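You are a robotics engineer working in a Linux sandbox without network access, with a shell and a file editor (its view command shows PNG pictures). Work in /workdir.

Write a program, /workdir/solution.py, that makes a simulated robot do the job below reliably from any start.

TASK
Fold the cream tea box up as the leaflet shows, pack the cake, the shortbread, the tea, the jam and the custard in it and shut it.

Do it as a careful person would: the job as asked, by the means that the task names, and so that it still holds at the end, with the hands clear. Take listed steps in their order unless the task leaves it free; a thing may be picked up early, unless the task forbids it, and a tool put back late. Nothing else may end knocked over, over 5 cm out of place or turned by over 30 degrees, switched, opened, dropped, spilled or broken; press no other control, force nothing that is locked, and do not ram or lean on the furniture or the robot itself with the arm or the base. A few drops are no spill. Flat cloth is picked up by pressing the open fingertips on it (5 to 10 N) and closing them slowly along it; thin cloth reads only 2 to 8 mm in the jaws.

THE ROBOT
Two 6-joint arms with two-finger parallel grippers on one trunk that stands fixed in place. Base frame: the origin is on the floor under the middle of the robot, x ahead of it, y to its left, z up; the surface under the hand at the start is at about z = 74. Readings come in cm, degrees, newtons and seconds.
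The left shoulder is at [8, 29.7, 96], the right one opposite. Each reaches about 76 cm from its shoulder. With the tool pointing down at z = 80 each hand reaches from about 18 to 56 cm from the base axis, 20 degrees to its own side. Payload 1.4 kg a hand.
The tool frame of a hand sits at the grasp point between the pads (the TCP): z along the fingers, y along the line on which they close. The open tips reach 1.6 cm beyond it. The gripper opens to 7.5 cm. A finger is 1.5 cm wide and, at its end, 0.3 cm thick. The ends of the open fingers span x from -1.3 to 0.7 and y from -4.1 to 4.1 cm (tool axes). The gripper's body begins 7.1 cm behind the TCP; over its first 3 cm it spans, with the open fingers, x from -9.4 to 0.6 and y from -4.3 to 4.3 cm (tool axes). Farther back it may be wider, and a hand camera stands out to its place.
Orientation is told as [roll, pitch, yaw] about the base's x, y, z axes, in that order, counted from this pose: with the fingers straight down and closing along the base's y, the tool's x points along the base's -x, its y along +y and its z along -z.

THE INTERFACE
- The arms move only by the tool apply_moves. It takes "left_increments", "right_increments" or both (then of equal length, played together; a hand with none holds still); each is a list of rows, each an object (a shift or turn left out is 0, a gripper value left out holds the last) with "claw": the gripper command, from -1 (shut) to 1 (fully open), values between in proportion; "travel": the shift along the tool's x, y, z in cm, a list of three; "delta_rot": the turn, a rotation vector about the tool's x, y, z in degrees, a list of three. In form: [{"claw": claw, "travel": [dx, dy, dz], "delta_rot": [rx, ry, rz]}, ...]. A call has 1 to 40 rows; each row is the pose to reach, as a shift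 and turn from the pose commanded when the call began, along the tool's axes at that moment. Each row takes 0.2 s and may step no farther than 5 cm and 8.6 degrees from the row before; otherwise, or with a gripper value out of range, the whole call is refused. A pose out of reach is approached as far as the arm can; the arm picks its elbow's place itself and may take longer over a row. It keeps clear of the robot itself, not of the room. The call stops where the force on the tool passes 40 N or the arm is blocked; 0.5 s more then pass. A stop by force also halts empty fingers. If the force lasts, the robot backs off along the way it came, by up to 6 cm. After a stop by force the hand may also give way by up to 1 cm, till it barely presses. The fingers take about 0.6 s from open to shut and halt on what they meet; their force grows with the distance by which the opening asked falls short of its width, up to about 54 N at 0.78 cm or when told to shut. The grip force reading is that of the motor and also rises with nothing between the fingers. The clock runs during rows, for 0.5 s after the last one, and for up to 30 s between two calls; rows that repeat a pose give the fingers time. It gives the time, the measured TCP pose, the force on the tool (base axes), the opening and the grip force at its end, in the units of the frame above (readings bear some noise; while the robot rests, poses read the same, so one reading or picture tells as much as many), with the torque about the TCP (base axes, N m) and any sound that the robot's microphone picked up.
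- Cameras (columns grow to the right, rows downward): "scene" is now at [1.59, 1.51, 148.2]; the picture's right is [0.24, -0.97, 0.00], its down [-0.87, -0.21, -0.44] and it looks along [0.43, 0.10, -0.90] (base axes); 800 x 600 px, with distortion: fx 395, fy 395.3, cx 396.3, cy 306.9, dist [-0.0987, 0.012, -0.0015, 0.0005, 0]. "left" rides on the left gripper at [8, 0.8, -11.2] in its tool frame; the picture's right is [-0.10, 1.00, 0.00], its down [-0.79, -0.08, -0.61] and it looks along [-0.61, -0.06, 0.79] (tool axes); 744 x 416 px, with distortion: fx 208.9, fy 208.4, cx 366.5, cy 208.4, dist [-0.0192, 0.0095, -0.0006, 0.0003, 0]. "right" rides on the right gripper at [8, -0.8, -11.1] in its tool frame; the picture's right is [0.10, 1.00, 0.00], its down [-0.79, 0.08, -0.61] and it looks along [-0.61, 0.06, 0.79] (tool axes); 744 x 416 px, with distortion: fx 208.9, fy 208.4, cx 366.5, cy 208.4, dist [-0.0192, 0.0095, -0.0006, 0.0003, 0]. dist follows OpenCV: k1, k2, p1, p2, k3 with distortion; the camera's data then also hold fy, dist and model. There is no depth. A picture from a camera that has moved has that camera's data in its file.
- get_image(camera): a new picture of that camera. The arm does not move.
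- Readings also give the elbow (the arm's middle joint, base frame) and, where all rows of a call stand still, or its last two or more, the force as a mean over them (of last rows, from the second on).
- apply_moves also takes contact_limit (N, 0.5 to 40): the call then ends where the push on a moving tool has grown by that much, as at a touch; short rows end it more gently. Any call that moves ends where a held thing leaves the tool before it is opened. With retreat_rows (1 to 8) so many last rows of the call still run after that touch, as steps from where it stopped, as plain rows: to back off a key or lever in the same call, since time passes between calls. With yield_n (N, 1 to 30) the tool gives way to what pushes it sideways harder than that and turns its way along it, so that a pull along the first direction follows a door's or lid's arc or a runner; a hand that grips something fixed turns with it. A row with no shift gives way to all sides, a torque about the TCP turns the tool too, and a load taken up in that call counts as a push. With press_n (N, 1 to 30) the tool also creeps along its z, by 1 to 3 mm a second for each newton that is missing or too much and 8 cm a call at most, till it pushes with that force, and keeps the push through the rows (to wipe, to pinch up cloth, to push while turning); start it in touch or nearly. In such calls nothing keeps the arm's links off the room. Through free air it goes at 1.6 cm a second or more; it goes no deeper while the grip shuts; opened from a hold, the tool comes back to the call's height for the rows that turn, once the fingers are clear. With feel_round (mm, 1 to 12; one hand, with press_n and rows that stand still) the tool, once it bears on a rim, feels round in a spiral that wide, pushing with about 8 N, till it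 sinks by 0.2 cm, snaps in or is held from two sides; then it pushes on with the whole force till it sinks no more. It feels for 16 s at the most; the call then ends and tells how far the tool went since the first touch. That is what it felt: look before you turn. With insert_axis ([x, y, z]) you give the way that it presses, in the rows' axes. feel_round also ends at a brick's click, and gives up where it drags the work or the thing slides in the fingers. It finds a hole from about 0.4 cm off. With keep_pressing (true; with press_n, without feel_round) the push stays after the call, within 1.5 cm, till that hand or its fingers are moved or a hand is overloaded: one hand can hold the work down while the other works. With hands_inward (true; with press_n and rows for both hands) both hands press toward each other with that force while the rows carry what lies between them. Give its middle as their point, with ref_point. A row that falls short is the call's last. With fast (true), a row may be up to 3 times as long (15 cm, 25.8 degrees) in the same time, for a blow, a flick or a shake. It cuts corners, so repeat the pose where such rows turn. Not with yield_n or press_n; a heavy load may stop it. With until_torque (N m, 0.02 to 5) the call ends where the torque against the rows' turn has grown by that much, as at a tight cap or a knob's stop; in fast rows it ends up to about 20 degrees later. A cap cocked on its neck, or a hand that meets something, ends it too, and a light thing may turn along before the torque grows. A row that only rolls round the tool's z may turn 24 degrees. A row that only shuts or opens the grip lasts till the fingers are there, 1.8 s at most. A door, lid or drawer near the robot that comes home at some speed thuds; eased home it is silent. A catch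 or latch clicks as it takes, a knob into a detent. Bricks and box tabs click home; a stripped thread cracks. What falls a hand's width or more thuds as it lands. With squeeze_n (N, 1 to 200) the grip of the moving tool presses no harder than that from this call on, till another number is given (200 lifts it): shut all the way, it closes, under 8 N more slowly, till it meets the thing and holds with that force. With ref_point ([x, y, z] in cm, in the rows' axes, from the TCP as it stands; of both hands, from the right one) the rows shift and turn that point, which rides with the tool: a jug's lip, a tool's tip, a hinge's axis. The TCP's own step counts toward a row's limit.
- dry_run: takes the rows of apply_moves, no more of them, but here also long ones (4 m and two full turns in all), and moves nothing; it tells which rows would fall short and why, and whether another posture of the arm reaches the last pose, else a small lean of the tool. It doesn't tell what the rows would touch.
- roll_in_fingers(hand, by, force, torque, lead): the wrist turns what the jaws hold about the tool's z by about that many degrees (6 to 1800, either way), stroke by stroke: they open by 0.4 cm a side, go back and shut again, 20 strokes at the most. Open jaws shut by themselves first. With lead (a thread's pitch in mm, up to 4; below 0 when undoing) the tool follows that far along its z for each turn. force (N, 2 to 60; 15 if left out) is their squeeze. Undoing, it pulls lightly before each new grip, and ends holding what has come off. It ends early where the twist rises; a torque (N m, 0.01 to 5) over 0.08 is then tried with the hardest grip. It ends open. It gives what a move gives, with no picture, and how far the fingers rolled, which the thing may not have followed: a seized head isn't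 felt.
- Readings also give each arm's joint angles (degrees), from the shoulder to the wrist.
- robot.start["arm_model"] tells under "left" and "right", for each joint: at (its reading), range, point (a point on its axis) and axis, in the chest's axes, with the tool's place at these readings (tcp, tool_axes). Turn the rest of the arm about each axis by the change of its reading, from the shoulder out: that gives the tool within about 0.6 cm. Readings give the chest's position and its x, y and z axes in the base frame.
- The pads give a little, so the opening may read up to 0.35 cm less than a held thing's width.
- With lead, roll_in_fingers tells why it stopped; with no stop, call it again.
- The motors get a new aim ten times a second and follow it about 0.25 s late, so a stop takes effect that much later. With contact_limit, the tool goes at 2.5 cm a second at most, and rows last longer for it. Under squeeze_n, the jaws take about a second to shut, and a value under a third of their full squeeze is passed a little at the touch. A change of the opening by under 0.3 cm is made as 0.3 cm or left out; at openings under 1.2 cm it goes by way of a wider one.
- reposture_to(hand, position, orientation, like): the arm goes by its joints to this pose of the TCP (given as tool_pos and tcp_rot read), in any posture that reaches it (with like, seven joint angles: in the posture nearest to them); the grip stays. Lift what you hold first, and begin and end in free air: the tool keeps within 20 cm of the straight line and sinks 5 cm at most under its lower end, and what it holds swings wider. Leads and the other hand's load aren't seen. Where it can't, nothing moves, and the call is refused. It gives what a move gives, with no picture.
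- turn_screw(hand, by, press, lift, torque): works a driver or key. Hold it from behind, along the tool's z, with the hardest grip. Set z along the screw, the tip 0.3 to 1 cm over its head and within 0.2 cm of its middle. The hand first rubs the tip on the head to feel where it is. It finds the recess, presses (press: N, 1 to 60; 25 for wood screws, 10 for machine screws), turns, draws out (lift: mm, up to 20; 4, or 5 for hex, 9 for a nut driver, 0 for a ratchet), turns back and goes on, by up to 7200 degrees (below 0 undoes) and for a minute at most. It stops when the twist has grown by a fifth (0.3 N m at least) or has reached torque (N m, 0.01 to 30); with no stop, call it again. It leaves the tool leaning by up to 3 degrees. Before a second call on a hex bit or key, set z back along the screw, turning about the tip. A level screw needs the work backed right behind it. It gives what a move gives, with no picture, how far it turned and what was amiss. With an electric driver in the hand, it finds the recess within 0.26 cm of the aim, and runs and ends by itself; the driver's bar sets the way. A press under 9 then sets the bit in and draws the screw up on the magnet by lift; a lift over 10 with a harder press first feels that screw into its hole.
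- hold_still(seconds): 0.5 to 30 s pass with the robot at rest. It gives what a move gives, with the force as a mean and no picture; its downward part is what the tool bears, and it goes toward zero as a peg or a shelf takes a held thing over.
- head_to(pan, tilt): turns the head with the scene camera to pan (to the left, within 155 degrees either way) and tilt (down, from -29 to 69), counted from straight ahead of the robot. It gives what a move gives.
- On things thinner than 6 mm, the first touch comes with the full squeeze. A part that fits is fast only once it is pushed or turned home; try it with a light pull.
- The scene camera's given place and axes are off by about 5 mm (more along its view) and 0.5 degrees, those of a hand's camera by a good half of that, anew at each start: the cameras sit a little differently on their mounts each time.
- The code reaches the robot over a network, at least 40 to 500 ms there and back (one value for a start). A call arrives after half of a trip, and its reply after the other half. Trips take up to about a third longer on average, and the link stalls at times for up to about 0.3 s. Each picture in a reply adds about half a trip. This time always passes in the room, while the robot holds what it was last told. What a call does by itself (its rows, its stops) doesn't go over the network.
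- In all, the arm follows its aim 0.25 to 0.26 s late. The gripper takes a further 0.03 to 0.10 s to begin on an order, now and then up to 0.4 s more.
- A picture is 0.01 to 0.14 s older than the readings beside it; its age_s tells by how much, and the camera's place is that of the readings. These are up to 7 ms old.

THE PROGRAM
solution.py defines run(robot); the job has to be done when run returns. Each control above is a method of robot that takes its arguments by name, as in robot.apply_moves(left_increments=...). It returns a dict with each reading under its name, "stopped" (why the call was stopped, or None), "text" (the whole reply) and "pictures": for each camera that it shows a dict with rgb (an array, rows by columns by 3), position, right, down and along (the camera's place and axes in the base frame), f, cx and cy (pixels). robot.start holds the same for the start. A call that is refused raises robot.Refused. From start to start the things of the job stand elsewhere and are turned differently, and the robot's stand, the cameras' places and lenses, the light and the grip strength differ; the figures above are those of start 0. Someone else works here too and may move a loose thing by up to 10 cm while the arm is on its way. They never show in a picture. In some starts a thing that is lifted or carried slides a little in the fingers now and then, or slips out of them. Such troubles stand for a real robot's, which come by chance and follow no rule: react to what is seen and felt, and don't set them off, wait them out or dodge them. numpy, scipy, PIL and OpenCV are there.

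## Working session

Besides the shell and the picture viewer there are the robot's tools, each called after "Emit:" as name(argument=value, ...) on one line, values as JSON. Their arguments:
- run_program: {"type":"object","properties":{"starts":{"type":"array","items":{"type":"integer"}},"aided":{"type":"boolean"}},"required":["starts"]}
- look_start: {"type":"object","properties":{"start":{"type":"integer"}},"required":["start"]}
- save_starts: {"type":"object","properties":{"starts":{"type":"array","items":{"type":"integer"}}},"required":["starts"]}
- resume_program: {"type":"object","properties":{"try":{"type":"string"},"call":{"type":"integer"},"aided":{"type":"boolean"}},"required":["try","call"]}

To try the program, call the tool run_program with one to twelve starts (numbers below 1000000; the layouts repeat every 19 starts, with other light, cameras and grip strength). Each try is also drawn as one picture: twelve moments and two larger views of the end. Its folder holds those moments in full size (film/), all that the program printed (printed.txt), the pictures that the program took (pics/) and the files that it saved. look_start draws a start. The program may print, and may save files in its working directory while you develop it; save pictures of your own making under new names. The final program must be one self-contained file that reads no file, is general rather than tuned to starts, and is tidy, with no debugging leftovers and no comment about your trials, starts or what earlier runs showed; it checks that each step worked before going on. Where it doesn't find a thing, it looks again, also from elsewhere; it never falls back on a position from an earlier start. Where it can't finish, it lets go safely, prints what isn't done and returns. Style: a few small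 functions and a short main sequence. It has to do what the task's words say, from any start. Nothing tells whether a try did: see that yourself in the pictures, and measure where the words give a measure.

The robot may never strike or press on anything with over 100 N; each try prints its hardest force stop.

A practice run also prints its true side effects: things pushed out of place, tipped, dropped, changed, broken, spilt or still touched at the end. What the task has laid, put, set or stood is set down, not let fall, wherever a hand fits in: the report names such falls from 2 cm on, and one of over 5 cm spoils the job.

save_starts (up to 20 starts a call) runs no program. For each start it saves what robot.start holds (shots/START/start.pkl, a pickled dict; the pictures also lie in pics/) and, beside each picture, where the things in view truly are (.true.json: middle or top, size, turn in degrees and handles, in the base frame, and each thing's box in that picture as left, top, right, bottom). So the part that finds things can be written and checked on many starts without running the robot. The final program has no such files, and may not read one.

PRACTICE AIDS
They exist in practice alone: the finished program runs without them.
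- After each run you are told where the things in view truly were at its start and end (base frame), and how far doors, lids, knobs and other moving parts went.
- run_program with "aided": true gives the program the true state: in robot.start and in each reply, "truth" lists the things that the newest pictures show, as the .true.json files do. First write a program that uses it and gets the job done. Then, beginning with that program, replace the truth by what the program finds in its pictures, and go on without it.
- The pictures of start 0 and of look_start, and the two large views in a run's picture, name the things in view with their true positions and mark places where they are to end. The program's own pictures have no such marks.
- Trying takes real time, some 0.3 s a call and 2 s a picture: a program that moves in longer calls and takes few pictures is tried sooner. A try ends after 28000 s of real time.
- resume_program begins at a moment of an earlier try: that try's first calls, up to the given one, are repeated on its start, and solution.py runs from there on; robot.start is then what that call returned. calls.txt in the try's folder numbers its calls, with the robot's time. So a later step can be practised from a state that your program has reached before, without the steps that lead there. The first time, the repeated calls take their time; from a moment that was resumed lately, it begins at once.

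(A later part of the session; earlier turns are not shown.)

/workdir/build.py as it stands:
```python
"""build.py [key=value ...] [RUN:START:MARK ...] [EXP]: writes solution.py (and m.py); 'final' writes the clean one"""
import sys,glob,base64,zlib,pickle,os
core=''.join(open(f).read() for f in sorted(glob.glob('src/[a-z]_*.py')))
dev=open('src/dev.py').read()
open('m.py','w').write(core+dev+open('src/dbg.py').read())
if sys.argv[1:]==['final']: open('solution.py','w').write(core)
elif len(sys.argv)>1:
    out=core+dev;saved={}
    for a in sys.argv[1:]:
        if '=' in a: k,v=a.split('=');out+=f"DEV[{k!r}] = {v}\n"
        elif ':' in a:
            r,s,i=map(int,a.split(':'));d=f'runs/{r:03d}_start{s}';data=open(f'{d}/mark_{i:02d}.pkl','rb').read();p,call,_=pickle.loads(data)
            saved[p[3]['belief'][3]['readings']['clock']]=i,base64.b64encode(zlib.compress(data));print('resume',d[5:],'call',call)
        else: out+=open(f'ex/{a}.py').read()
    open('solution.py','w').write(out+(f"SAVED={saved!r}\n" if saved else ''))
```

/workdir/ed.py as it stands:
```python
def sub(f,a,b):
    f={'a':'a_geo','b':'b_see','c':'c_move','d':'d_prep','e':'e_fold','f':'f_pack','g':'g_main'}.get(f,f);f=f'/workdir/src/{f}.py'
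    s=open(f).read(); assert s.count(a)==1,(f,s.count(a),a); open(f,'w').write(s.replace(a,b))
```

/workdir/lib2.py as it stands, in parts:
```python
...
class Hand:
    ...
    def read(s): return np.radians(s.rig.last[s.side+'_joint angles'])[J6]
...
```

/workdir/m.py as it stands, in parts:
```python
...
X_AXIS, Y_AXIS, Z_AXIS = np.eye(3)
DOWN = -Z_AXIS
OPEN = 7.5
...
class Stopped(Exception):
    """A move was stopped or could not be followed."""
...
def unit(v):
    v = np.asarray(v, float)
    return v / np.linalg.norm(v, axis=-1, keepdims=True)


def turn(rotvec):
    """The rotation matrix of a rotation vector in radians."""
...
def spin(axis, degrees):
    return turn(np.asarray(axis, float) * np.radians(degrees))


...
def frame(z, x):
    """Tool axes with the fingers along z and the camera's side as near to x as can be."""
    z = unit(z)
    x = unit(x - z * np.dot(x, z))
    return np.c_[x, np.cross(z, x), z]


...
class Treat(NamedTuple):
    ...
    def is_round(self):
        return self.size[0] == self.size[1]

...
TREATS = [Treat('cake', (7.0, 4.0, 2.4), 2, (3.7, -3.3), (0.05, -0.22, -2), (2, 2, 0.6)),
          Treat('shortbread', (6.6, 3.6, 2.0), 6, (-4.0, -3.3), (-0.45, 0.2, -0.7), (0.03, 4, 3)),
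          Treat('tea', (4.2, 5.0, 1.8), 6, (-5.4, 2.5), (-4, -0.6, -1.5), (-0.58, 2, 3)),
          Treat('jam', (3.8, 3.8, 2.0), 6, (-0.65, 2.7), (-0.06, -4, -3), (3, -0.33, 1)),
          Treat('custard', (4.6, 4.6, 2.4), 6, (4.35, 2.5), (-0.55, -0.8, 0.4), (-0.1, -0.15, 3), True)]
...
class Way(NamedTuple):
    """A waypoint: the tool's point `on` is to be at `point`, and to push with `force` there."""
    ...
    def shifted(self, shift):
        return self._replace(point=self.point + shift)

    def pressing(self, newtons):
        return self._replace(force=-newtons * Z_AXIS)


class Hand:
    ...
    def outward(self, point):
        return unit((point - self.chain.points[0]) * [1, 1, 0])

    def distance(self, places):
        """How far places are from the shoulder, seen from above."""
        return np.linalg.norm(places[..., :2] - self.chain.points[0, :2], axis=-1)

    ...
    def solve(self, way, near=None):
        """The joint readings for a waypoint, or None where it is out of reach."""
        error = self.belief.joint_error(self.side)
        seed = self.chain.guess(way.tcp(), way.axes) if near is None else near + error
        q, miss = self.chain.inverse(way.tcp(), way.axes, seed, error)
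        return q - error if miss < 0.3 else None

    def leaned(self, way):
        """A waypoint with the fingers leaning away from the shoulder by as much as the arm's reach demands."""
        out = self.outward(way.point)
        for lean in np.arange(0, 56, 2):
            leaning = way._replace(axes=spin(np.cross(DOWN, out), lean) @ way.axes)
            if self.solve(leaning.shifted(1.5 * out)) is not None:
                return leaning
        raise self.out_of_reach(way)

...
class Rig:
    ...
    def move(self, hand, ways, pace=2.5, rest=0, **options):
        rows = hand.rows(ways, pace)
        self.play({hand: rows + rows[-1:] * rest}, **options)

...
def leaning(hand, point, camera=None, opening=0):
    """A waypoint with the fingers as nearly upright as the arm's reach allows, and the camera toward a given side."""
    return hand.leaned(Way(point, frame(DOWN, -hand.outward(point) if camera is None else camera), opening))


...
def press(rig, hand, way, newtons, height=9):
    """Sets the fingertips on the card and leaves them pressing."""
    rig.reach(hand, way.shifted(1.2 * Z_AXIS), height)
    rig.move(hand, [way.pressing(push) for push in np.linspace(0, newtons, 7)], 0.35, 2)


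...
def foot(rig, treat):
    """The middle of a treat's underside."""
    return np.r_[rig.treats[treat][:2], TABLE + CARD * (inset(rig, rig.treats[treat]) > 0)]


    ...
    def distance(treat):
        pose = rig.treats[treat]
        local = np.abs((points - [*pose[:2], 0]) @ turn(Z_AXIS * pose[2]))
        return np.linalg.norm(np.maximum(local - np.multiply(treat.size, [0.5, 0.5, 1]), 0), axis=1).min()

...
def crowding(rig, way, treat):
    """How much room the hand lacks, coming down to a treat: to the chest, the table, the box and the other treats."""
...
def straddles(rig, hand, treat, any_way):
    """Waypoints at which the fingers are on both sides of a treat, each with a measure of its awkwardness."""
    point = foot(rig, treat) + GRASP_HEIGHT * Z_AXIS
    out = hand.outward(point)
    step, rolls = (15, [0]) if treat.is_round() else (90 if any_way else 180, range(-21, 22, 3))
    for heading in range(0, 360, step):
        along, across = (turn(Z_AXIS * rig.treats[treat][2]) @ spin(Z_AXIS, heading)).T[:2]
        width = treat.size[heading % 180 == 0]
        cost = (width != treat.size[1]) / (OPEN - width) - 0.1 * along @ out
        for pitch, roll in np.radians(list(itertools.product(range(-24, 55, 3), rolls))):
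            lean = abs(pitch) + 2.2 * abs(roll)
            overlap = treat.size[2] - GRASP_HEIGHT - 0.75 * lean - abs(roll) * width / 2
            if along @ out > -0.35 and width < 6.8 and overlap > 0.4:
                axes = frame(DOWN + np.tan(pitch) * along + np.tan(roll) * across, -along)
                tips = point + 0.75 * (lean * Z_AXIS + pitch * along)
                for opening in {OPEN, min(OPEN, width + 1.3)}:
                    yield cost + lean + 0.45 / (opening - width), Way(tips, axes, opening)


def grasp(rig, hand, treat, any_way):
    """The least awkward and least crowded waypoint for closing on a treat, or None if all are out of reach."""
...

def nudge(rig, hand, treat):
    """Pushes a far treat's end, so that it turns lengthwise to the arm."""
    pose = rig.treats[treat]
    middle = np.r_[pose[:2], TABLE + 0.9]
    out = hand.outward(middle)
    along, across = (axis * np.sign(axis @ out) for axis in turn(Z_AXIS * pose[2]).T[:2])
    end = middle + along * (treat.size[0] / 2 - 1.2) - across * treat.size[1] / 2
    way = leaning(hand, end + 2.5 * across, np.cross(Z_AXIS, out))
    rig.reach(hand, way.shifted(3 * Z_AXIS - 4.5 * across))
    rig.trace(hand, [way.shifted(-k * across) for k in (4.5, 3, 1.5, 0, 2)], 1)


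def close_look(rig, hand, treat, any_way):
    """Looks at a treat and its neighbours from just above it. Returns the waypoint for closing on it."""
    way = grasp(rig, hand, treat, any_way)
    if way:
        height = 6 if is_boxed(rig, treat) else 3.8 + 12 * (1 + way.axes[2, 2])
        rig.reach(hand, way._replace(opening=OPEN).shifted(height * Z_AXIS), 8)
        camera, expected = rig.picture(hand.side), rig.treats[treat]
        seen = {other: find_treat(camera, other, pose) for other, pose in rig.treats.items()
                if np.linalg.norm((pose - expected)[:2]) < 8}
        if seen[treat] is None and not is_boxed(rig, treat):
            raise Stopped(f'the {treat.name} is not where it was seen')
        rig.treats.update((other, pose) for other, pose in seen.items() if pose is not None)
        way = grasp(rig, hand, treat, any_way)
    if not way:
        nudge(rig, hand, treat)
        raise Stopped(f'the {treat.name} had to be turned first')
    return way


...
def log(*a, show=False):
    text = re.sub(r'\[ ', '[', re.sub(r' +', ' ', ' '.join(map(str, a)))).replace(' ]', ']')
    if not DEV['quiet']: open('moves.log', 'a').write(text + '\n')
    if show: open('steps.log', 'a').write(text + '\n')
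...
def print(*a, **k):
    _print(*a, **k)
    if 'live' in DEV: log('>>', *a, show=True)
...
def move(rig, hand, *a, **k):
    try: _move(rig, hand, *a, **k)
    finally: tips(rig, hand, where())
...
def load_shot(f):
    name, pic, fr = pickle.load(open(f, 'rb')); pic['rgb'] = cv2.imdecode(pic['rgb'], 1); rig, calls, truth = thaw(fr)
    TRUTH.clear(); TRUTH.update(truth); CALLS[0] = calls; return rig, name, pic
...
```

```bash
cd /workdir; cp -r src src_v1; cat ed.py; python3 - <<'E'
from ed import sub
sub('d', '''def close_look(rig, hand, treat, any_way):''', '''def draw_in(rig, hand, treat):
    """Draws a far round treat nearer with the fingertips on its lid."""
    out = hand.outward(foot(rig, treat))
    way = leaning(hand, foot(rig, treat) + treat.size[2] * Z_AXIS - 0.6 * out)
    press(rig, hand, way, 4, 8)
    rig.move(hand, [way.shifted(-7 * out).pressing(4)], 1)


def close_look(rig, hand, treat, any_way):''')
sub('d', '''        rig.treats.update((other, pose) for other, pose in seen.items() if pose is not None)
''', '''        rig.treats.update((other, pose) for other, pose in seen.items() if pose is not None)
        if way.axes[2, 2] > -0.85:  # from so low down, this camera judges distance worse than the head's
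            out = hand.outward(way.point)
            rig.treats[treat] -= out * np.clip((rig.treats[treat] - expected) @ out, -1.5, 1.5)
''')
sub('d', '''        nudge(rig, hand, treat)
        raise Stopped(f'the {treat.name} had to be turned first')''', '''        (draw_in if treat.is_round() else nudge)(rig, hand, treat)
        raise Stopped(f'the {treat.name} had to be brought within reach first')''')
sub('c', 'np.arange(0, 56, 2)', 'np.arange(0, 60, 2)')
E
cat > ex/nofar.py <<'E'
_straddles = straddles
def straddles(rig, hand, treat, any_way):
    return [c for c in _straddles(rig, hand, treat, any_way) if c[1].axes[2, 2] < -0.8]
E
python3 build.py cheat=0 stop=6 nofar
```

```text
def sub(f,a,b):
    f={'a':'a_geo','b':'b_see','c':'c_move','d':'d_prep','e':'e_fold','f':'f_pack','g':'g_main'}.get(f,f);f=f'/workdir/src/{f}.py'
    s=open(f).read(); assert s.count(a)==1,(f,s.count(a),a); open(f,'w').write(s.replace(a,b))
```

Emit:
run_program(starts=[100,98], aided=true)

```text
start 100: the program ran to its end; ended at 286 s after 202 calls; force stops 0; side effects: none; picture: runs/093_start100/film.png
truly, at the start (base frame, cm): cream tea box middle [45.4, -21.0, 74.1], turned 132.0 degrees; cake middle [54.9, 7.4, 75.2], turned -48.0 degrees; cream tea box inside top [45.3, -21.1, 74.3], turned 132.0 degrees; shortbread middle [32.3, 4.3, 75.0], turned 96.0 degrees; tea middle [39.9, 19.5, 74.9], turned 128.0 degrees; jam middle [49.0, 19.8, 75.0], turned -77.0 degrees; custard middle [70.2, 7.3, 75.2], turned 175.0 degrees; cream tea box right side middle [37.2, -11.9, 74.1], turned to 0.0 degrees (shut 90.0, open 0.0); cream tea box right back ear middle [29.2, -19.1, 74.1], turned to 0.0 degrees (shut 90.0, open 0.0); cream tea box right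 front ear middle [45.1, -4.7, 74.1], turned to -0.0 degrees (shut 90.0, open 0.0); cream tea box back wall middle [37.4, -28.3, 74.1], turned to -0.0 degrees (shut 90.0, open 0.0); cream tea box right lid wing middle [21.9, -27.1, 74.1], turned to 0.0 degrees (shut 90.0, open 0.0); cream tea box front wall middle [53.4, -13.8, 74.1], turned to -0.0 degrees (shut 90.0, open 0.0); cream tea box lid middle [29.7, -35.2, 74.1], turned to -0.0 degrees (shut 90.0, open 0.0); cream tea box wall top middle [55.7, -11.8, 74.1], turned to -0.0 degrees (shut 90.0, open 0.0); cream tea box inner wall middle [57.8, -9.8, 74.1], turned to -0.0 degrees (shut 90.0, open 0.0)
truly, at the end (base frame, cm): cream tea box middle [45.4, -21.0, 74.1], turned 132.0 degrees; cake middle [35.5, 21.6, 75.2], turned -16.0 degrees; cream tea box inside top [45.3, -21.1, 74.3], turned 132.0 degrees; shortbread middle [31.1, 40.0, 75.0], turned -159.0 degrees; tea middle [30.9, 30.9, 74.9], turned 91.0 degrees; jam middle [41.3, 31.3, 75.0], turned -63.0 degrees; custard middle [67.2, 8.1, 76.2], turned -134.0 degrees; cream tea box lid flap middle [22.4, -41.8, 74.1], turned to -0.0 degrees (shut 90.0, open 0.0); cream tea box lid middle [29.7, -35.2, 74.1], turned to -0.0 degrees (shut 90.0, open 0.0); cream tea box left lid wing middle [37.0, -43.8, 74.1], turned to 0.0 degrees (shut 90.0, open 0.0); cream tea box right lid wing middle [21.9, -27.1, 74.1], turned to 0.0 degrees (shut 90.0, open 0.0); cream tea box back wall middle [37.4, -28.3, 74.1], turned to -0.0 degrees (shut 90.0, open 0.0); cream tea box right front ear middle [45.1, -4.7, 74.1], turned to -0.0 degrees (shut 90.0, open 0.0); cream tea box left back ear middle [45.7, -37.4, 74.1], turned to 0.0 degrees (shut 90.0, open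 0.0); cream tea box inner wall middle [57.8, -9.8, 74.1], turned to -0.0 degrees (shut 90.0, open 0.0); cream tea box right back ear middle [29.2, -19.1, 74.1], turned to 0.0 degrees (shut 90.0, open 0.0)
truly, parts that move: cream tea box right side turns from 90 (shut) to 0 (open) degrees: 0 at the start, 0 to 0 on the way, 0 at the end; cream tea box right back ear turns from 90 (shut) to 0 (open) degrees: 0 at the start, 0 to 0 on the way, 0 at the end; cream tea box right front ear turns from 90 (shut) to 0 (open) degrees: -0 at the start, -0 to -0 on the way, -0 at the end; cream tea box back wall turns from 90 (shut) to 0 (open) degrees: -0 at the start, -0 to -0 on the way, -0 at the end; cream tea box right lid wing turns from 90 (shut) to 0 (open) degrees: 0 at the start, 0 to 0 on the way, 0 at the end; cream tea box front wall turns from 90 (shut) to 0 (open) degrees: -0 at the start, -0 to -0 on the way, -0 at the end; cream tea box lid turns from 90 (shut) to 0 (open) degrees: -0 at the start, -0 to -0 on the way, -0 at the end; cream tea box wall top turns from 90 (shut) to 0 (open) degrees: -0 at the start, -0 to -0 on the way, -0 at the end
Stopped while trying to set the custard aside: the custard had to be brought within reach first
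Stopped while trying to set the custard aside: the custard is not where it was seen
Stopped while trying to set the custard aside: the custard is not where it was seen
Stopped while trying to set the custard aside: the custard is not where it was seen
Stopped while trying to set the custard aside: the custard is not where it was seen
Stopped while trying to set the custard aside: the custard is not where it was seen
Gave up: could not find the custard. Not done: get ready, fold tray, crease lid, pack, shut

start 98: the program ran to its end; ended at 329 s after 175 calls; force stops 1, the hardest at 40 N; side effects: none; picture: runs/093_start98/film.png
truly, at the start (base frame, cm): cream tea box middle [38.4, -22.6, 74.1], turned -161.0 degrees; cake middle [43.0, 5.7, 75.2], turned -70.0 degrees; cream tea box inside top [38.4, -22.8, 74.3], turned -161.0 degrees; shortbread middle [47.1, 22.6, 75.0], turned 122.0 degrees; tea middle [32.4, 3.3, 74.9], turned 110.0 degrees; jam middle [26.5, 11.3, 75.0], turned -34.0 degrees; custard middle [58.4, -11.4, 75.2], turned -180.0 degrees; cream tea box front wall middle [34.8, -12.4, 74.1], turned to -0.0 degrees (shut 90.0, open 0.0); cream tea box wall top middle [33.8, -9.6, 74.1], turned to -0.0 degrees (shut 90.0, open 0.0); cream tea box right front ear middle [23.2, -16.6, 74.1], turned to -0.0 degrees (shut 90.0, open 0.0); cream tea box inner wall middle [32.8, -6.8, 74.1], turned to -0.0 degrees (shut 90.0, open 0.0); cream tea box right side middle [26.8, -26.7, 74.1], turned to 0.0 degrees (shut 90.0, open 0.0); cream tea box left front ear middle [46.4, -8.4, 74.1], turned to -0.0 degrees (shut 90.0, open 0.0); cream tea box left side middle [50.0, -18.5, 74.1], turned to 0.0 degrees (shut 90.0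, open 0.0); cream tea box back wall middle [42.0, -32.8, 74.1], turned to -0.0 degrees (shut 90.0, open 0.0); cream tea box right back ear middle [30.4, -36.9, 74.1], turned to 0.0 degrees (shut 90.0, open 0.0)
truly, at the end (base frame, cm): cream tea box middle [38.4, -22.6, 74.1], turned -161.0 degrees; cake middle [31.2, 20.7, 75.2], turned -20.0 degrees; cream tea box inside top [38.4, -22.8, 74.3], turned -161.0 degrees; shortbread middle [47.1, 22.6, 75.0], turned 122.0 degrees; tea middle [38.9, 29.4, 74.9], turned 90.0 degrees; jam middle [29.5, 29.4, 75.0], turned 11.0 degrees; custard middle [61.4, -11.8, 76.2], turned -128.0 degrees; cream tea box right lid wing middle [34.9, -46.6, 74.1], turned to 0.0 degrees (shut 90.0, open 0.0); cream tea box right back ear middle [30.4, -36.9, 74.1], turned to 0.0 degrees (shut 90.0, open 0.0); cream tea box right side middle [26.8, -26.7, 74.1], turned to 0.0 degrees (shut 90.0, open 0.0); cream tea box lid middle [45.4, -42.6, 74.1], turned to 0.0 degrees (shut 90.0, open 0.0); cream tea box back wall middle [42.0, -32.8, 74.1], turned to -0.0 degrees (shut 90.0, open 0.0); cream tea box lid flap middle [48.7, -51.8, 74.1], turned to 0.0 degrees (shut 90.0, open 0.0); cream tea box right front ear middle [23.2, -16.6, 74.1], turned to -0.0 degrees (shut 90.0, open 0.0); cream tea box left lid wing middle [56.1, -39.1, 74.1], turned to 0.0 degrees (shut 90.0, open 0.0); cream tea box left back ear middle [53.6, -28.7, 74.1], turned to 0.0 degrees (shut 90.0, open 0.0)
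truly, parts that move: cream tea box front wall turns from 90 (shut) to 0 (open) degrees: -0 at the start, -0 to -0 on the way, -0 at the end; cream tea box wall top turns from 90 (shut) to 0 (open) degrees: -0 at the start, -0 to -0 on the way, -0 at the end; cream tea box right front ear turns from 90 (shut) to 0 (open) degrees: -0 at the start, -0 to -0 on the way, -0 at the end; cream tea box inner wall turns from 90 (shut) to 0 (open) degrees: -0 at the start, -0 to -0 on the way, -0 at the end; cream tea box right side turns from 90 (shut) to 0 (open) degrees: 0 at the start, 0 to 0 on the way, 0 at the end; cream tea box left front ear turns from 90 (shut) to 0 (open) degrees: -0 at the start, -0 to -0 on the way, -0 at the end; cream tea box left side turns from 90 (shut) to 0 (open) degrees: 0 at the start, 0 to 0 on the way, 0 at the end; cream tea box back wall turns from 90 (shut) to 0 (open) degrees: -0 at the start, -0 to -0 on the way, -0 at the end
Stopped while trying to set the custard aside: the custard had to be brought within reach first
Stopped while trying to set the custard aside: the custard had to be brought within reach first
Stopped while trying to set the custard aside: the custard had to be brought within reach first
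Stopped while trying to set the custard aside: stopped in row 4 (left hand): the force on the tool passed its limit at 40 N (the readings are from after the stop); the commanded pose is now the measured one
Stopped while trying to set the custard aside: the custard had to be brought within reach first
Stopped while trying to set the custard aside: the custard had to be brought within reach first
Gave up: could not set the custard aside. Not done: get ready, fold tray, crease lid, pack, shut
```

```bash
cd /workdir; cp final_v1.py solution.py; for s in 100 98; do grep -n -A14 "set the custard aside c" runs/093_start$s/moves.log | head -18 | cut -c1-190; done
```

```text
90:#5 set the custard aside c130 t192
91-132 draw_in+4 l aim [-5.1 36.7 3.6] tips [-5.2 37.1 3.5] F [7. 5. -1.] w 0.0 43.6 |
92-133 draw_in+4 l aim [-5.1 36.7 3.6] tips [-5.1 36.9 3.4] F [6. 3. -2.] w 0.0 43.0 |
93-134 draw_in+4 l aim [-5.1 36.7 3.6] tips [-5.2 36.8 3.3] F [0. 0. -2.] w 0.0 43.4 |
94-135 draw_in+4 l aim [-5.1 36.7 3.6] tips [-5.3 36.8 3.3] F [-0. 1. -2.] w 0.0 42.9 |
95-136 draw_in+4 l aim [-5.1 36.7 2.4] tips [-5.1 36.7 2.4] F [-6. -3. 6.] w 0.0 43.4 |
96-137 draw_in+5 l aim [-11.3 33.4 2.4] tips [-12.2 32.7 0.1] F [6. 3. -2.] w 0.0 43.0 | cus [67.2 8.1 76.2] tilt85
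97->> Stopped while trying to set the custard aside: the custard had to be brought within reach first
98-138 let_go+7 l aim [-11.3 33.4 12.] tips [-11.5 33.8 11.8] [-10.8 32.5 11.8] F [-1. -0. -3.] w 1.51 0.0 |
99-139 let_go+7 r aim [4.3 -35. 24.1] tips [1.4 -32.6 24.] [6.9 -37.6 24.1] F [-1. -0. -0.] w 7.49 0.1 |
100-143 close_look+5 l aim [-56.4 17.5 4.5] tips [-58.9 20.4 4.5] [-53.3 15.5 4.5] F [1. 3. -1.] w 7.49 0.1 |
101-144 close_look+5 l aim [-56.4 17.5 4.5] tips [-59.1 19.9 4.4] [-53.5 15. 4.4] F [-2. -1. 1.] w 7.49 0.1 |
102->> Stopped while trying to set the custard aside: the custard is not where it was seen
103-146 let_go+7 l aim [-56.4 17.5 12.] tips [-58.8 20.3 11.9] [-53.1 15.4 12.] F [-2. 1. -2.] w 7.49 0.1 |
104-147 let_go+7 r aim [4.3 -35. 24.1] tips [1.4 -32.6 24.1] [7. -37.6 24.1] F [-0. 0. -0.] w 7.49 0.1 |
70:#5 set the custard aside c105 t156
71-107 draw_in+4 l aim [22.1 4.4 3.6] tips [22.5 4.2 4.] F [-3. 6. 2.] w 0.0 39.0 |
72-108 draw_in+4 l aim [22.1 4.4 3.6] tips [22.2 4.5 3.3] F [3. -2. -0.] w 0.0 38.8 |
73-109 draw_in+4 l aim [22.1 4.4 3.6] tips [22. 4.6 3.3] F [-1. 3. -2.] w 0.0 38.4 |
74-110 draw_in+4 l aim [22.1 4.4 3.6] tips [22.2 4.2 4.] F [-2. 4. -1.] w 0.0 38.6 |
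75-111 draw_in+4 l aim [22.1 4.4 2.4] tips [22.4 4.2 2.7] F [1. 0. 6.] w 0.0 38.1 |
76-112 draw_in+5 l aim [18.4 10.4 2.4] tips [18. 11. 0.4] F [4. -5. -1.] w 0.0 39.4 | cus [58.5 -12.1 75.2] 
77->> Stopped while trying to set the custard aside: the custard had to be brought within reach first
78-113 let_go+7 l aim [18.4 10.4 12.] tips [19.5 10.5 11.7] [18.2 9.7 11.7] F [0. -0. -2.] w 1.5 0.1 |
79-114 let_go+7 r aim [-23.1 -18.4 24.] tips [-22.4 -14.5 23.9] [-24.8 -21.6 23.9] F [-0. -0. -0.] w 7.49 0.0 |
80-118 draw_in+4 l aim [22. 3.7 3.6] tips [22.8 3.8 3.8] F [2. -0. -1.] w 0.0 39.7 |
81-119 draw_in+4 l aim [22. 3.7 3.6] tips [22.3 4. 3.1] F [1. -2. -2.] w 0.0 39.7 |
82-120 draw_in+4 l aim [22. 3.7 3.6] tips [22.1 3.7 3.9] F [-0. 1. -2.] w 0.0 39.0 |
83-121 draw_in+4 l aim [22. 3.7 3.6] tips [21.8 4.1 3.1] F [6. -8. -1.] w 0.0 39.5 |
84-122 draw_in+4 l aim [22. 3.7 2.4] tips [21.9 3.6 2.7] F [-5. 9. 6.] w 0.0 39.0 |
```

```bash
cd /workdir; python3 - <<'E'
from ed import sub
s=open('src/d_prep.py').read()
i=s.index('def draw_in'); j=s.index('def close_look')
open('src/d_prep.py','w').write(s[:i]+s[j:])
sub('c', 'np.arange(0, 60, 2)', 'np.arange(0, 56, 2)')
sub('d', '''        (draw_in if treat.is_round() else nudge)(rig, hand, treat)
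        raise Stopped(f'the {treat.name} had to be brought within reach first')''','''        if not treat.is_round():
            nudge(rig, hand, treat)
        raise Stopped(f'the {treat.name} lay out of reach')''')
E
python3 build.py; cat > t41.py <<'E'
from m import *
rig,name,pic=load_shot('runs/079_start43/shot_0098_scene.pkl'); h=rig.left
print(np.degrees(h.chain.low),np.degrees(h.chain.high))
out=unit(np.array([62.2,-22.4,0]))
for p in (48,51,54,57):
    axes=frame(DOWN+np.tan(np.radians(p))*out,-out)
    for r in np.arange(68,74,.5):
        q=h.solve(Way(np.r_[h.chain.points[0,:2],75.1]+r*out,axes))
        if q is not None: print(p,r,np.degrees(q))
E
OMP_NUM_THREADS=1 python3 t41.py; grep -n "leaned\|1\.5 \* \(hand\|self\)\.outward\|1.5 \* out\|1.5 - pull" src/*.py
```

```text
[-148.  -88.    2.  -88.    2. -118.] [173. 118. 175.  88. 178. 118.]
48 68.0 [19.11 76.17 41.84 14.92 90.41 -4.99]
48 68.5 [19.11 78.46 37.14 17.34 90.41 -4.99]
48 69.0 [19.11 81.28 31.35 20.31 90.41 -4.99]
48 69.5 [19.11 85.48 22.74 24.71 90.41 -4.99]
51 68.0 [19.11 73.35 49.76  6.84 90.41 -4.99]
51 68.5 [19.11 75.09 46.14  8.71 90.41 -4.99]
51 69.0 [19.11 77.04 42.11 10.79 90.41 -4.99]
51 69.5 [19.11 79.29 37.46 13.18 90.41 -4.99]
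51 70.0 [19.11 82.05 31.79 16.1  90.41 -4.99]
51 70.5 [19.11 86.1  23.47 20.37 90.41 -4.99]
54 68.0 [19.11 71.48 55.92 -0.46 90.41 -4.99]
54 68.5 [19.11 72.95 52.84  1.15 90.41 -4.99]
54 69.0 [19.11 74.55 49.52  2.88 90.41 -4.99]
54 69.5 [19.11 76.29 45.89  4.77 90.41 -4.99]
54 70.0 [19.11 78.24 41.83  6.87 90.41 -4.99]
54 70.5 [19.11 80.5  37.15  9.29 90.41 -4.99]
54 71.0 [19.11 83.33 31.29 12.32 90.41 -4.99]
54 71.5 [19.11 87.49 22.73 16.72 90.41 -4.99]
57 68.0 [19.11 70.27 60.97 -7.3  90.41 -4.99]
57 68.5 [19.11 71.57 58.21 -5.84 90.41 -4.99]
57 69.0 [19.11 72.95 55.29 -4.3  90.41 -4.99]
57 69.5 [19.11 74.43 52.17 -2.66 90.41 -4.99]
57 70.0 [19.11 76.03 48.79 -0.89 90.41 -4.99]
57 70.5 [19.11 77.8  45.1   1.05 90.41 -4.99]
57 71.0 [19.11 79.81 40.89  3.24 90.41 -4.99]
57 71.5 [19.11 82.16 36.01  5.77 90.41 -4.99]
57 72.0 [19.11 85.12 29.86  8.96 90.41 -4.99]
57 72.5 [19.11 90.   19.8  14.14 90.41 -4.99]
src/c_move.py:86:    def leaned(self, way):
src/c_move.py:91:            if self.solve(leaning.shifted(1.5 * out)) is not None:
src/c_move.py:113:        for way in map(self.leaned, ways):
src/c_move.py:132:            if self.solve(high.shifted((1.5 - pull) * self.outward(way.point))) is not None:
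src/c_move.py:138:        self.trim, way = np.zeros(6), self.leaned(way)
src/d_prep.py:19:    return hand.leaned(Way(point, frame(DOWN, -hand.outward(point) if camera is None else camera), opening))
src/d_prep.py:288:            if cost < best[0] and hand.solve(way.shifted(1.5 * hand.outward(way.point))) is not None:
```

```bash
cd /workdir; python3 - <<'E'
from ed import sub
sub('c', '''    def leaned(self, way):''', '''    def reaches(self, way):
        """Whether a waypoint is in reach with some to spare. Less will do where the fingers can lean no farther."""
        out = self.outward(way.point)
        return self.solve(way.shifted(out * np.interp(way.axes[:, 2] @ out, (0.77, 0.8), (1.5, 0.6)))) is not None

    def leaned(self, way):''')
sub('c', '''        out = self.outward(way.point)
        for lean in np.arange(0, 56, 2):
            leaning = way._replace(axes=spin(np.cross(DOWN, out), lean) @ way.axes)
            if self.solve(leaning.shifted(1.5 * out)) is not None:
''', '''        for lean in np.arange(0, 56, 2):
            leaning = way._replace(axes=spin(np.cross(DOWN, self.outward(way.point)), lean) @ way.axes)
            if self.reaches(leaning):
''')
sub('d', "hand.solve(way.shifted(1.5 * hand.outward(way.point))) is not None:", "hand.reaches(way):")
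sub('d', '''                    yield cost + lean + 0.45 / (opening - width), Way(tips, axes, opening)
''', '''                    yield cost + lean + 0.45 / (opening - width), Way(tips, axes, opening)
                if pitch > 0.9:
                    yield cost + lean + 1, Way(tips - 0.6 * along, axes, OPEN)
''')
sub('d', '''    step, rolls = (15, [0]) if treat.is_round() else (90 if any_way else 180, range(-21, 22, 3))
    for heading in range(0, 360, step):
        along, across = (turn(Z_AXIS * rig.treats[treat][2]) @ spin(Z_AXIS, heading)).T[:2]
''', '''    step, rolls = (15, [0]) if treat.is_round() else (90 if any_way else 180, range(-21, 22, 3))
    yaw = np.arctan2(out[1], out[0]) if treat.is_round() else rig.treats[treat][2]
    for heading in range(0, 360, step):
        along, across = (turn(Z_AXIS * yaw) @ spin(Z_AXIS, heading)).T[:2]
''')
E
python3 build.py; cat > t41.py <<'E'
from m import *
rig,name,pic=load_shot('runs/079_start43/shot_0098_scene.pkl'); h=rig.left
out=unit(np.array([62.2,-22.4,0])); t=TREATS[4]
for d in np.arange(66,73,.5):
    rig.treats[t]=np.r_[(h.chain.points[0]+d*out)[:2],0]; t0=time.time(); w=grasp(rig,h,t,True); print(d,w and (np.degrees(np.arccos(-w.axes[2,2])).round(), (h.distance(w.point)-d).round(2), w.opening, crowding(rig,w,t)), round(time.time()-t0,1))
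E
OMP_NUM_THREADS=1 python3 t41.py
```

```text
66.0 (np.float64(45.0), np.float64(0.59), 7.5, np.int64(0)) 5.6
66.5 (np.float64(45.0), np.float64(0.59), 7.5, np.int64(0)) 5.6
67.0 (np.float64(48.0), np.float64(0.63), 7.5, np.float64(0.18973632647789884)) 6.3
67.5 (np.float64(48.0), np.float64(0.63), 7.5, np.float64(0.18973632647789884)) 6.2
68.0 (np.float64(51.0), np.float64(0.67), 7.5, np.float64(0.9761624048738469)) 6.4
68.5 (np.float64(51.0), np.float64(0.67), 7.5, np.float64(0.9761624048738469)) 6.4
69.0 (np.float64(51.0), np.float64(0.67), 7.5, np.float64(0.9761624048738469)) 6.6
69.5 (np.float64(54.0), np.float64(0.71), 7.5, np.float64(1.7623315187235988)) 6.6
70.0 (np.float64(54.0), np.float64(0.71), 7.5, np.float64(1.7623315187235988)) 6.6
70.5 (np.float64(54.0), np.float64(0.71), 7.5, np.float64(1.7623315187235988)) 6.5
71.0 (np.float64(54.0), np.float64(0.11), 7.5, np.float64(1.7623315187235988)) 6.8
71.5 None 6.9
72.0 None 7.0
72.5 None 6.9
```

```bash
cd /workdir; cat > ex/miss.py <<'E'
_close_look, MISSED = close_look, []
def close_look(rig, hand, treat, any_way):
    way = _close_look(rig, hand, treat, any_way)
    if treat.name == 'custard' and not MISSED and rig.robot.start['left_tool_pos'][0] * 100 % 2 < 1:
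        MISSED.append(1); log('forced miss', show=True); return way.shifted(-1.7 * hand.outward(way.point))
    return way
E
python3 build.py cheat=0 stop=6 miss
```

```text
(no output)
```

Emit:
run_program(starts=[100,119,138,98], aided=true)

```text
start 100: the program ran to its end; ended at 223 s after 141 calls; force stops 0; side effects: none; picture: runs/094_start100/film.png
truly, at the start (base frame, cm): cream tea box middle [45.4, -21.0, 74.1], turned 132.0 degrees; cake middle [54.9, 7.4, 75.2], turned -48.0 degrees; cream tea box inside top [45.3, -21.1, 74.3], turned 132.0 degrees; shortbread middle [32.3, 4.3, 75.0], turned 96.0 degrees; tea middle [39.9, 19.5, 74.9], turned 128.0 degrees; jam middle [49.0, 19.8, 75.0], turned -77.0 degrees; custard middle [70.2, 7.3, 75.2], turned 175.0 degrees; cream tea box right side middle [37.2, -11.9, 74.1], turned to 0.0 degrees (shut 90.0, open 0.0); cream tea box right back ear middle [29.2, -19.1, 74.1], turned to 0.0 degrees (shut 90.0, open 0.0); cream tea box right front ear middle [45.1, -4.7, 74.1], turned to -0.0 degrees (shut 90.0, open 0.0); cream tea box back wall middle [37.4, -28.3, 74.1], turned to -0.0 degrees (shut 90.0, open 0.0); cream tea box right lid wing middle [21.9, -27.1, 74.1], turned to 0.0 degrees (shut 90.0, open 0.0); cream tea box front wall middle [53.4, -13.8, 74.1], turned to -0.0 degrees (shut 90.0, open 0.0); cream tea box lid middle [29.7, -35.2, 74.1], turned to -0.0 degrees (shut 90.0, open 0.0); cream tea box wall top middle [55.7, -11.8, 74.1], turned to -0.0 degrees (shut 90.0, open 0.0); cream tea box inner wall middle [57.8, -9.8, 74.1], turned to -0.0 degrees (shut 90.0, open 0.0)
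truly, at the end (base frame, cm): cream tea box middle [45.4, -21.0, 74.1], turned 132.0 degrees; cake middle [41.8, 31.2, 75.2], turned 2.0 degrees; cream tea box inside top [45.3, -21.1, 74.3], turned 132.0 degrees; shortbread middle [30.3, 30.8, 75.0], turned -178.0 degrees; tea middle [35.8, 23.6, 74.9], turned 128.0 degrees; jam middle [31.3, 40.1, 75.0], turned -42.0 degrees; custard middle [50.3, 35.2, 75.2], turned -160.0 degrees; cream tea box lid flap middle [22.4, -41.8, 74.1], turned to -0.0 degrees (shut 90.0, open 0.0); cream tea box lid middle [29.7, -35.2, 74.1], turned to -0.0 degrees (shut 90.0, open 0.0); cream tea box left lid wing middle [37.0, -43.8, 74.1], turned to 0.0 degrees (shut 90.0, open 0.0); cream tea box right lid wing middle [21.9, -27.1, 74.1], turned to 0.0 degrees (shut 90.0, open 0.0); cream tea box back wall middle [37.4, -28.3, 74.1], turned to -0.0 degrees (shut 90.0, open 0.0); cream tea box left back ear middle [45.7, -37.4, 74.1], turned to 0.0 degrees (shut 90.0, open 0.0); cream tea box right back ear middle [29.2, -19.1, 74.1], turned to 0.0 degrees (shut 90.0, open 0.0); cream tea box left side middle [53.7, -30.2, 74.1], turned to -0.0 degrees (shut 90.0, open 0.0)
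truly, parts that move: cream tea box right side turns from 90 (shut) to 0 (open) degrees: 0 at the start, 0 to 0 on the way, 0 at the end; cream tea box right back ear turns from 90 (shut) to 0 (open) degrees: 0 at the start, 0 to 0 on the way, 0 at the end; cream tea box right front ear turns from 90 (shut) to 0 (open) degrees: -0 at the start, -0 to -0 on the way, -0 at the end; cream tea box back wall turns from 90 (shut) to 0 (open) degrees: -0 at the start, -0 to -0 on the way, -0 at the end; cream tea box right lid wing turns from 90 (shut) to 0 (open) degrees: 0 at the start, 0 to 0 on the way, 0 at the end; cream tea box front wall turns from 90 (shut) to 0 (open) degrees: -0 at the start, -0 to -0 on the way, -0 at the end; cream tea box lid turns from 90 (shut) to 0 (open) degrees: -0 at the start, -0 to -0 on the way, -0 at the end; cream tea box wall top turns from 90 (shut) to 0 (open) degrees: -0 at the start, -0 to -0 on the way, -0 at the end
Stopped while trying to set the tea aside: the tea is not where it was seen

start 119: the program ran to its end; ended at 227 s after 152 calls; force stops 0; side effects: none; picture: runs/094_start119/film.png
truly, at the start (base frame, cm): cream tea box middle [45.4, -21.0, 74.1], turned 132.0 degrees; cake middle [54.9, 7.4, 75.2], turned -48.0 degrees; cream tea box inside top [45.3, -21.1, 74.3], turned 132.0 degrees; shortbread middle [32.3, 4.3, 75.0], turned 96.0 degrees; tea middle [39.9, 19.5, 74.9], turned 128.0 degrees; jam middle [49.0, 19.8, 75.0], turned -77.0 degrees; custard middle [70.2, 7.3, 75.2], turned 175.0 degrees; cream tea box right side middle [37.2, -11.9, 74.1], turned to 0.0 degrees (shut 90.0, open 0.0); cream tea box right back ear middle [29.2, -19.1, 74.1], turned to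 0.0 degrees (shut 90.0, open 0.0); cream tea box right front ear middle [45.1, -4.7, 74.1], turned to -0.0 degrees (shut 90.0, open 0.0); cream tea box right lid wing middle [21.9, -27.1, 74.1], turned to 0.0 degrees (shut 90.0, open 0.0); cream tea box back wall middle [37.4, -28.3, 74.1], turned to -0.0 degrees (shut 90.0, open 0.0); cream tea box lid middle [29.7, -35.2, 74.1], turned to -0.0 degrees (shut 90.0, open 0.0); cream tea box front wall middle [53.4, -13.8, 74.1], turned to -0.0 degrees (shut 90.0, open 0.0); cream tea box wall top middle [55.7, -11.8, 74.1], turned to -0.0 degrees (shut 90.0, open 0.0); cream tea box inner wall middle [57.8, -9.8, 74.1], turned to -0.0 degrees (shut 90.0, open 0.0)
truly, at the end (base frame, cm): cream tea box middle [45.4, -21.0, 74.1], turned 132.0 degrees; cake middle [36.6, 21.7, 75.2], turned -16.0 degrees; cream tea box inside top [45.3, -21.1, 74.3], turned 132.0 degrees; shortbread middle [31.2, 40.1, 75.0], turned -158.0 degrees; tea middle [31.7, 30.8, 74.9], turned 91.0 degrees; jam middle [42.4, 31.0, 75.0], turned -62.0 degrees; custard middle [50.5, 37.1, 75.2], turned -157.0 degrees; cream tea box lid flap middle [22.4, -41.8, 74.1], turned to -0.0 degrees (shut 90.0, open 0.0); cream tea box lid middle [29.7, -35.2, 74.1], turned to -0.0 degrees (shut 90.0, open 0.0); cream tea box left lid wing middle [37.0, -43.8, 74.1], turned to 0.0 degrees (shut 90.0, open 0.0); cream tea box right lid wing middle [21.9, -27.1, 74.1], turned to 0.0 degrees (shut 90.0, open 0.0); cream tea box back wall middle [37.4, -28.3, 74.1], turned to -0.0 degrees (shut 90.0, open 0.0); cream tea box left back ear middle [45.7, -37.4, 74.1], turned to 0.0 degrees (shut 90.0, open 0.0); cream tea box right back ear middle [29.2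, -19.1, 74.1], turned to 0.0 degrees (shut 90.0, open 0.0); cream tea box left side middle [53.7, -30.2, 74.1], turned to -0.0 degrees (shut 90.0, open 0.0)
truly, parts that move: cream tea box right side turns from 90 (shut) to 0 (open) degrees: 0 at the start, 0 to 0 on the way, 0 at the end; cream tea box right back ear turns from 90 (shut) to 0 (open) degrees: 0 at the start, 0 to 0 on the way, 0 at the end; cream tea box right front ear turns from 90 (shut) to 0 (open) degrees: -0 at the start, -0 to -0 on the way, -0 at the end; cream tea box right lid wing turns from 90 (shut) to 0 (open) degrees: 0 at the start, 0 to 0 on the way, 0 at the end; cream tea box back wall turns from 90 (shut) to 0 (open) degrees: -0 at the start, -0 to -0 on the way, -0 at the end; cream tea box lid turns from 90 (shut) to 0 (open) degrees: -0 at the start, -0 to -0 on the way, -0 at the end; cream tea box front wall turns from 90 (shut) to 0 (open) degrees: -0 at the start, -0 to -0 on the way, -0 at the end; cream tea box wall top turns from 90 (shut) to 0 (open) degrees: -0 at the start, -0 to -0 on the way, -0 at the end

start 138: the program ran to its end; ended at 225 s after 145 calls; force stops 0; side effects: none; picture: runs/094_start138/film.png
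truly, at the start (base frame, cm): cream tea box middle [45.4, -21.0, 74.1], turned 132.0 degrees; cake middle [54.9, 7.4, 75.2], turned -48.0 degrees; cream tea box inside top [45.3, -21.1, 74.3], turned 132.0 degrees; shortbread middle [32.3, 4.3, 75.0], turned 96.0 degrees; tea middle [39.9, 19.5, 74.9], turned 128.0 degrees; jam middle [49.0, 19.8, 75.0], turned -77.0 degrees; custard middle [70.2, 7.3, 75.2], turned 175.0 degrees; cream tea box right back ear middle [29.2, -19.1, 74.1], turned to 0.0 degrees (shut 90.0, open 0.0); cream tea box right side middle [37.2, -11.9, 74.1], turned to 0.0 degrees (shut 90.0, open 0.0); cream tea box right lid wing middle [22.0, -27.1, 74.1], turned to 0.0 degrees (shut 90.0, open 0.0); cream tea box back wall middle [37.4, -28.3, 74.1], turned to -0.0 degrees (shut 90.0, open 0.0); cream tea box right front ear middle [45.1, -4.7, 74.1], turned to -0.0 degrees (shut 90.0, open 0.0); cream tea box lid middle [29.7, -35.2, 74.1], turned to -0.0 degrees (shut 90.0, open 0.0); cream tea box front wall middle [53.4, -13.7, 74.1], turned to -0.0 degrees (shut 90.0, open 0.0); cream tea box wall top middle [55.7, -11.7, 74.1], turned to -0.0 degrees (shut 90.0, open 0.0); cream tea box inner wall middle [57.8, -9.8, 74.1], turned to -0.0 degrees (shut 90.0, open 0.0)
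truly, at the end (base frame, cm): cream tea box middle [45.4, -21.0, 74.1], turned 132.0 degrees; cake middle [36.7, 21.7, 75.2], turned -16.0 degrees; cream tea box inside top [45.3, -21.1, 74.3], turned 132.0 degrees; shortbread middle [31.0, 40.0, 75.0], turned -158.0 degrees; tea middle [31.2, 30.8, 74.9], turned 95.0 degrees; jam middle [41.0, 31.9, 75.0], turned -60.0 degrees; custard middle [50.1, 26.9, 75.2], turned -170.0 degrees; cream tea box lid flap middle [22.4, -41.8, 74.1], turned to -0.0 degrees (shut 90.0, open 0.0); cream tea box lid middle [29.7, -35.2, 74.1], turned to -0.0 degrees (shut 90.0, open 0.0); cream tea box left lid wing middle [37.0, -43.7, 74.1], turned to 0.0 degrees (shut 90.0, open 0.0); cream tea box right lid wing middle [22.0, -27.1, 74.1], turned to 0.0 degrees (shut 90.0, open 0.0); cream tea box back wall middle [37.4, -28.3, 74.1], turned to -0.0 degrees (shut 90.0, open 0.0); cream tea box left back ear middle [45.7, -37.3, 74.1], turned to 0.0 degrees (shut 90.0, open 0.0); cream tea box right back ear middle [29.2, -19.1, 74.1], turned to 0.0 degrees (shut 90.0, open 0.0); cream tea box left side middle [53.7, -30.1, 74.1], turned to -0.0 degrees (shut 90.0, open 0.0)
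truly, parts that move: cream tea box right back ear turns from 90 (shut) to 0 (open) degrees: 0 at the start, 0 to 0 on the way, 0 at the end; cream tea box right side turns from 90 (shut) to 0 (open) degrees: 0 at the start, 0 to 0 on the way, 0 at the end; cream tea box right lid wing turns from 90 (shut) to 0 (open) degrees: 0 at the start, 0 to 0 on the way, 0 at the end; cream tea box back wall turns from 90 (shut) to 0 (open) degrees: -0 at the start, -0 to -0 on the way, -0 at the end; cream tea box right front ear turns from 90 (shut) to 0 (open) degrees: -0 at the start, -0 to -0 on the way, -0 at the end; cream tea box lid turns from 90 (shut) to 0 (open) degrees: -0 at the start, -0 to -0 on the way, -0 at the end; cream tea box front wall turns from 90 (shut) to 0 (open) degrees: -0 at the start, -0 to -0 on the way, -0 at the end; cream tea box wall top turns from 90 (shut) to 0 (open) degrees: -0 at the start, -0 to -0 on the way, -0 at the end

start 98: the program ran to its end; ended at 218 s after 139 calls; force stops 0; side effects: none; picture: runs/094_start98/film.png
truly, at the start (base frame, cm): cream tea box middle [38.4, -22.6, 74.1], turned -161.0 degrees; cake middle [43.0, 5.7, 75.2], turned -70.0 degrees; cream tea box inside top [38.4, -22.8, 74.3], turned -161.0 degrees; shortbread middle [47.1, 22.6, 75.0], turned 122.0 degrees; tea middle [32.4, 3.3, 74.9], turned 110.0 degrees; jam middle [26.5, 11.3, 75.0], turned -34.0 degrees; custard middle [58.4, -11.4, 75.2], turned -180.0 degrees; cream tea box front wall middle [34.8, -12.4, 74.1], turned to -0.0 degrees (shut 90.0, open 0.0); cream tea box wall top middle [33.8, -9.6, 74.1], turned to -0.0 degrees (shut 90.0, open 0.0); cream tea box right front ear middle [23.2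, -16.6, 74.1], turned to -0.0 degrees (shut 90.0, open 0.0); cream tea box inner wall middle [32.8, -6.8, 74.1], turned to -0.0 degrees (shut 90.0, open 0.0); cream tea box right side middle [26.8, -26.7, 74.1], turned to 0.0 degrees (shut 90.0, open 0.0); cream tea box left front ear middle [46.4, -8.4, 74.1], turned to -0.0 degrees (shut 90.0, open 0.0); cream tea box left side middle [50.0, -18.5, 74.1], turned to 0.0 degrees (shut 90.0, open 0.0); cream tea box back wall middle [42.0, -32.8, 74.1], turned to -0.0 degrees (shut 90.0, open 0.0); cream tea box right back ear middle [30.4, -36.9, 74.1], turned to 0.0 degrees (shut 90.0, open 0.0)
truly, at the end (base frame, cm): cream tea box middle [38.4, -22.6, 74.1], turned -161.0 degrees; cake middle [38.7, 29.5, 75.2], turned 0.0 degrees; cream tea box inside top [38.4, -22.8, 74.3], turned -161.0 degrees; shortbread middle [47.1, 22.6, 75.0], turned 122.0 degrees; tea middle [29.9, 20.5, 74.9], turned 69.0 degrees; jam middle [29.3, 29.6, 75.0], turned 9.0 degrees; custard middle [50.9, 30.7, 75.2], turned -141.0 degrees; cream tea box right lid wing middle [34.9, -46.6, 74.1], turned to 0.0 degrees (shut 90.0, open 0.0); cream tea box right back ear middle [30.4, -36.9, 74.1], turned to 0.0 degrees (shut 90.0, open 0.0); cream tea box right side middle [26.8, -26.7, 74.1], turned to 0.0 degrees (shut 90.0, open 0.0); cream tea box lid middle [45.4, -42.6, 74.1], turned to 0.0 degrees (shut 90.0, open 0.0); cream tea box back wall middle [42.0, -32.8, 74.1], turned to -0.0 degrees (shut 90.0, open 0.0); cream tea box lid flap middle [48.7, -51.8, 74.1], turned to 0.0 degrees (shut 90.0, open 0.0); cream tea box right front ear middle [23.2, -16.6, 74.1], turned to -0.0 degrees (shut 90.0, open 0.0); cream tea box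 left lid wing middle [56.1, -39.1, 74.1], turned to 0.0 degrees (shut 90.0, open 0.0); cream tea box left back ear middle [53.6, -28.7, 74.1], turned to 0.0 degrees (shut 90.0, open 0.0)
truly, parts that move: cream tea box front wall turns from 90 (shut) to 0 (open) degrees: -0 at the start, -0 to -0 on the way, -0 at the end; cream tea box wall top turns from 90 (shut) to 0 (open) degrees: -0 at the start, -0 to -0 on the way, -0 at the end; cream tea box right front ear turns from 90 (shut) to 0 (open) degrees: -0 at the start, -0 to -0 on the way, -0 at the end; cream tea box inner wall turns from 90 (shut) to 0 (open) degrees: -0 at the start, -0 to -0 on the way, -0 at the end; cream tea box right side turns from 90 (shut) to 0 (open) degrees: 0 at the start, 0 to 0 on the way, 0 at the end; cream tea box left front ear turns from 90 (shut) to 0 (open) degrees: -0 at the start, -0 to -0 on the way, -0 at the end; cream tea box left side turns from 90 (shut) to 0 (open) degrees: 0 at the start, 0 to 0 on the way, 0 at the end; cream tea box back wall turns from 90 (shut) to 0 (open) degrees: -0 at the start, -0 to -0 on the way, -0 at the end
Stopped while trying to set the cake aside: the cake is not where it was seen
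```

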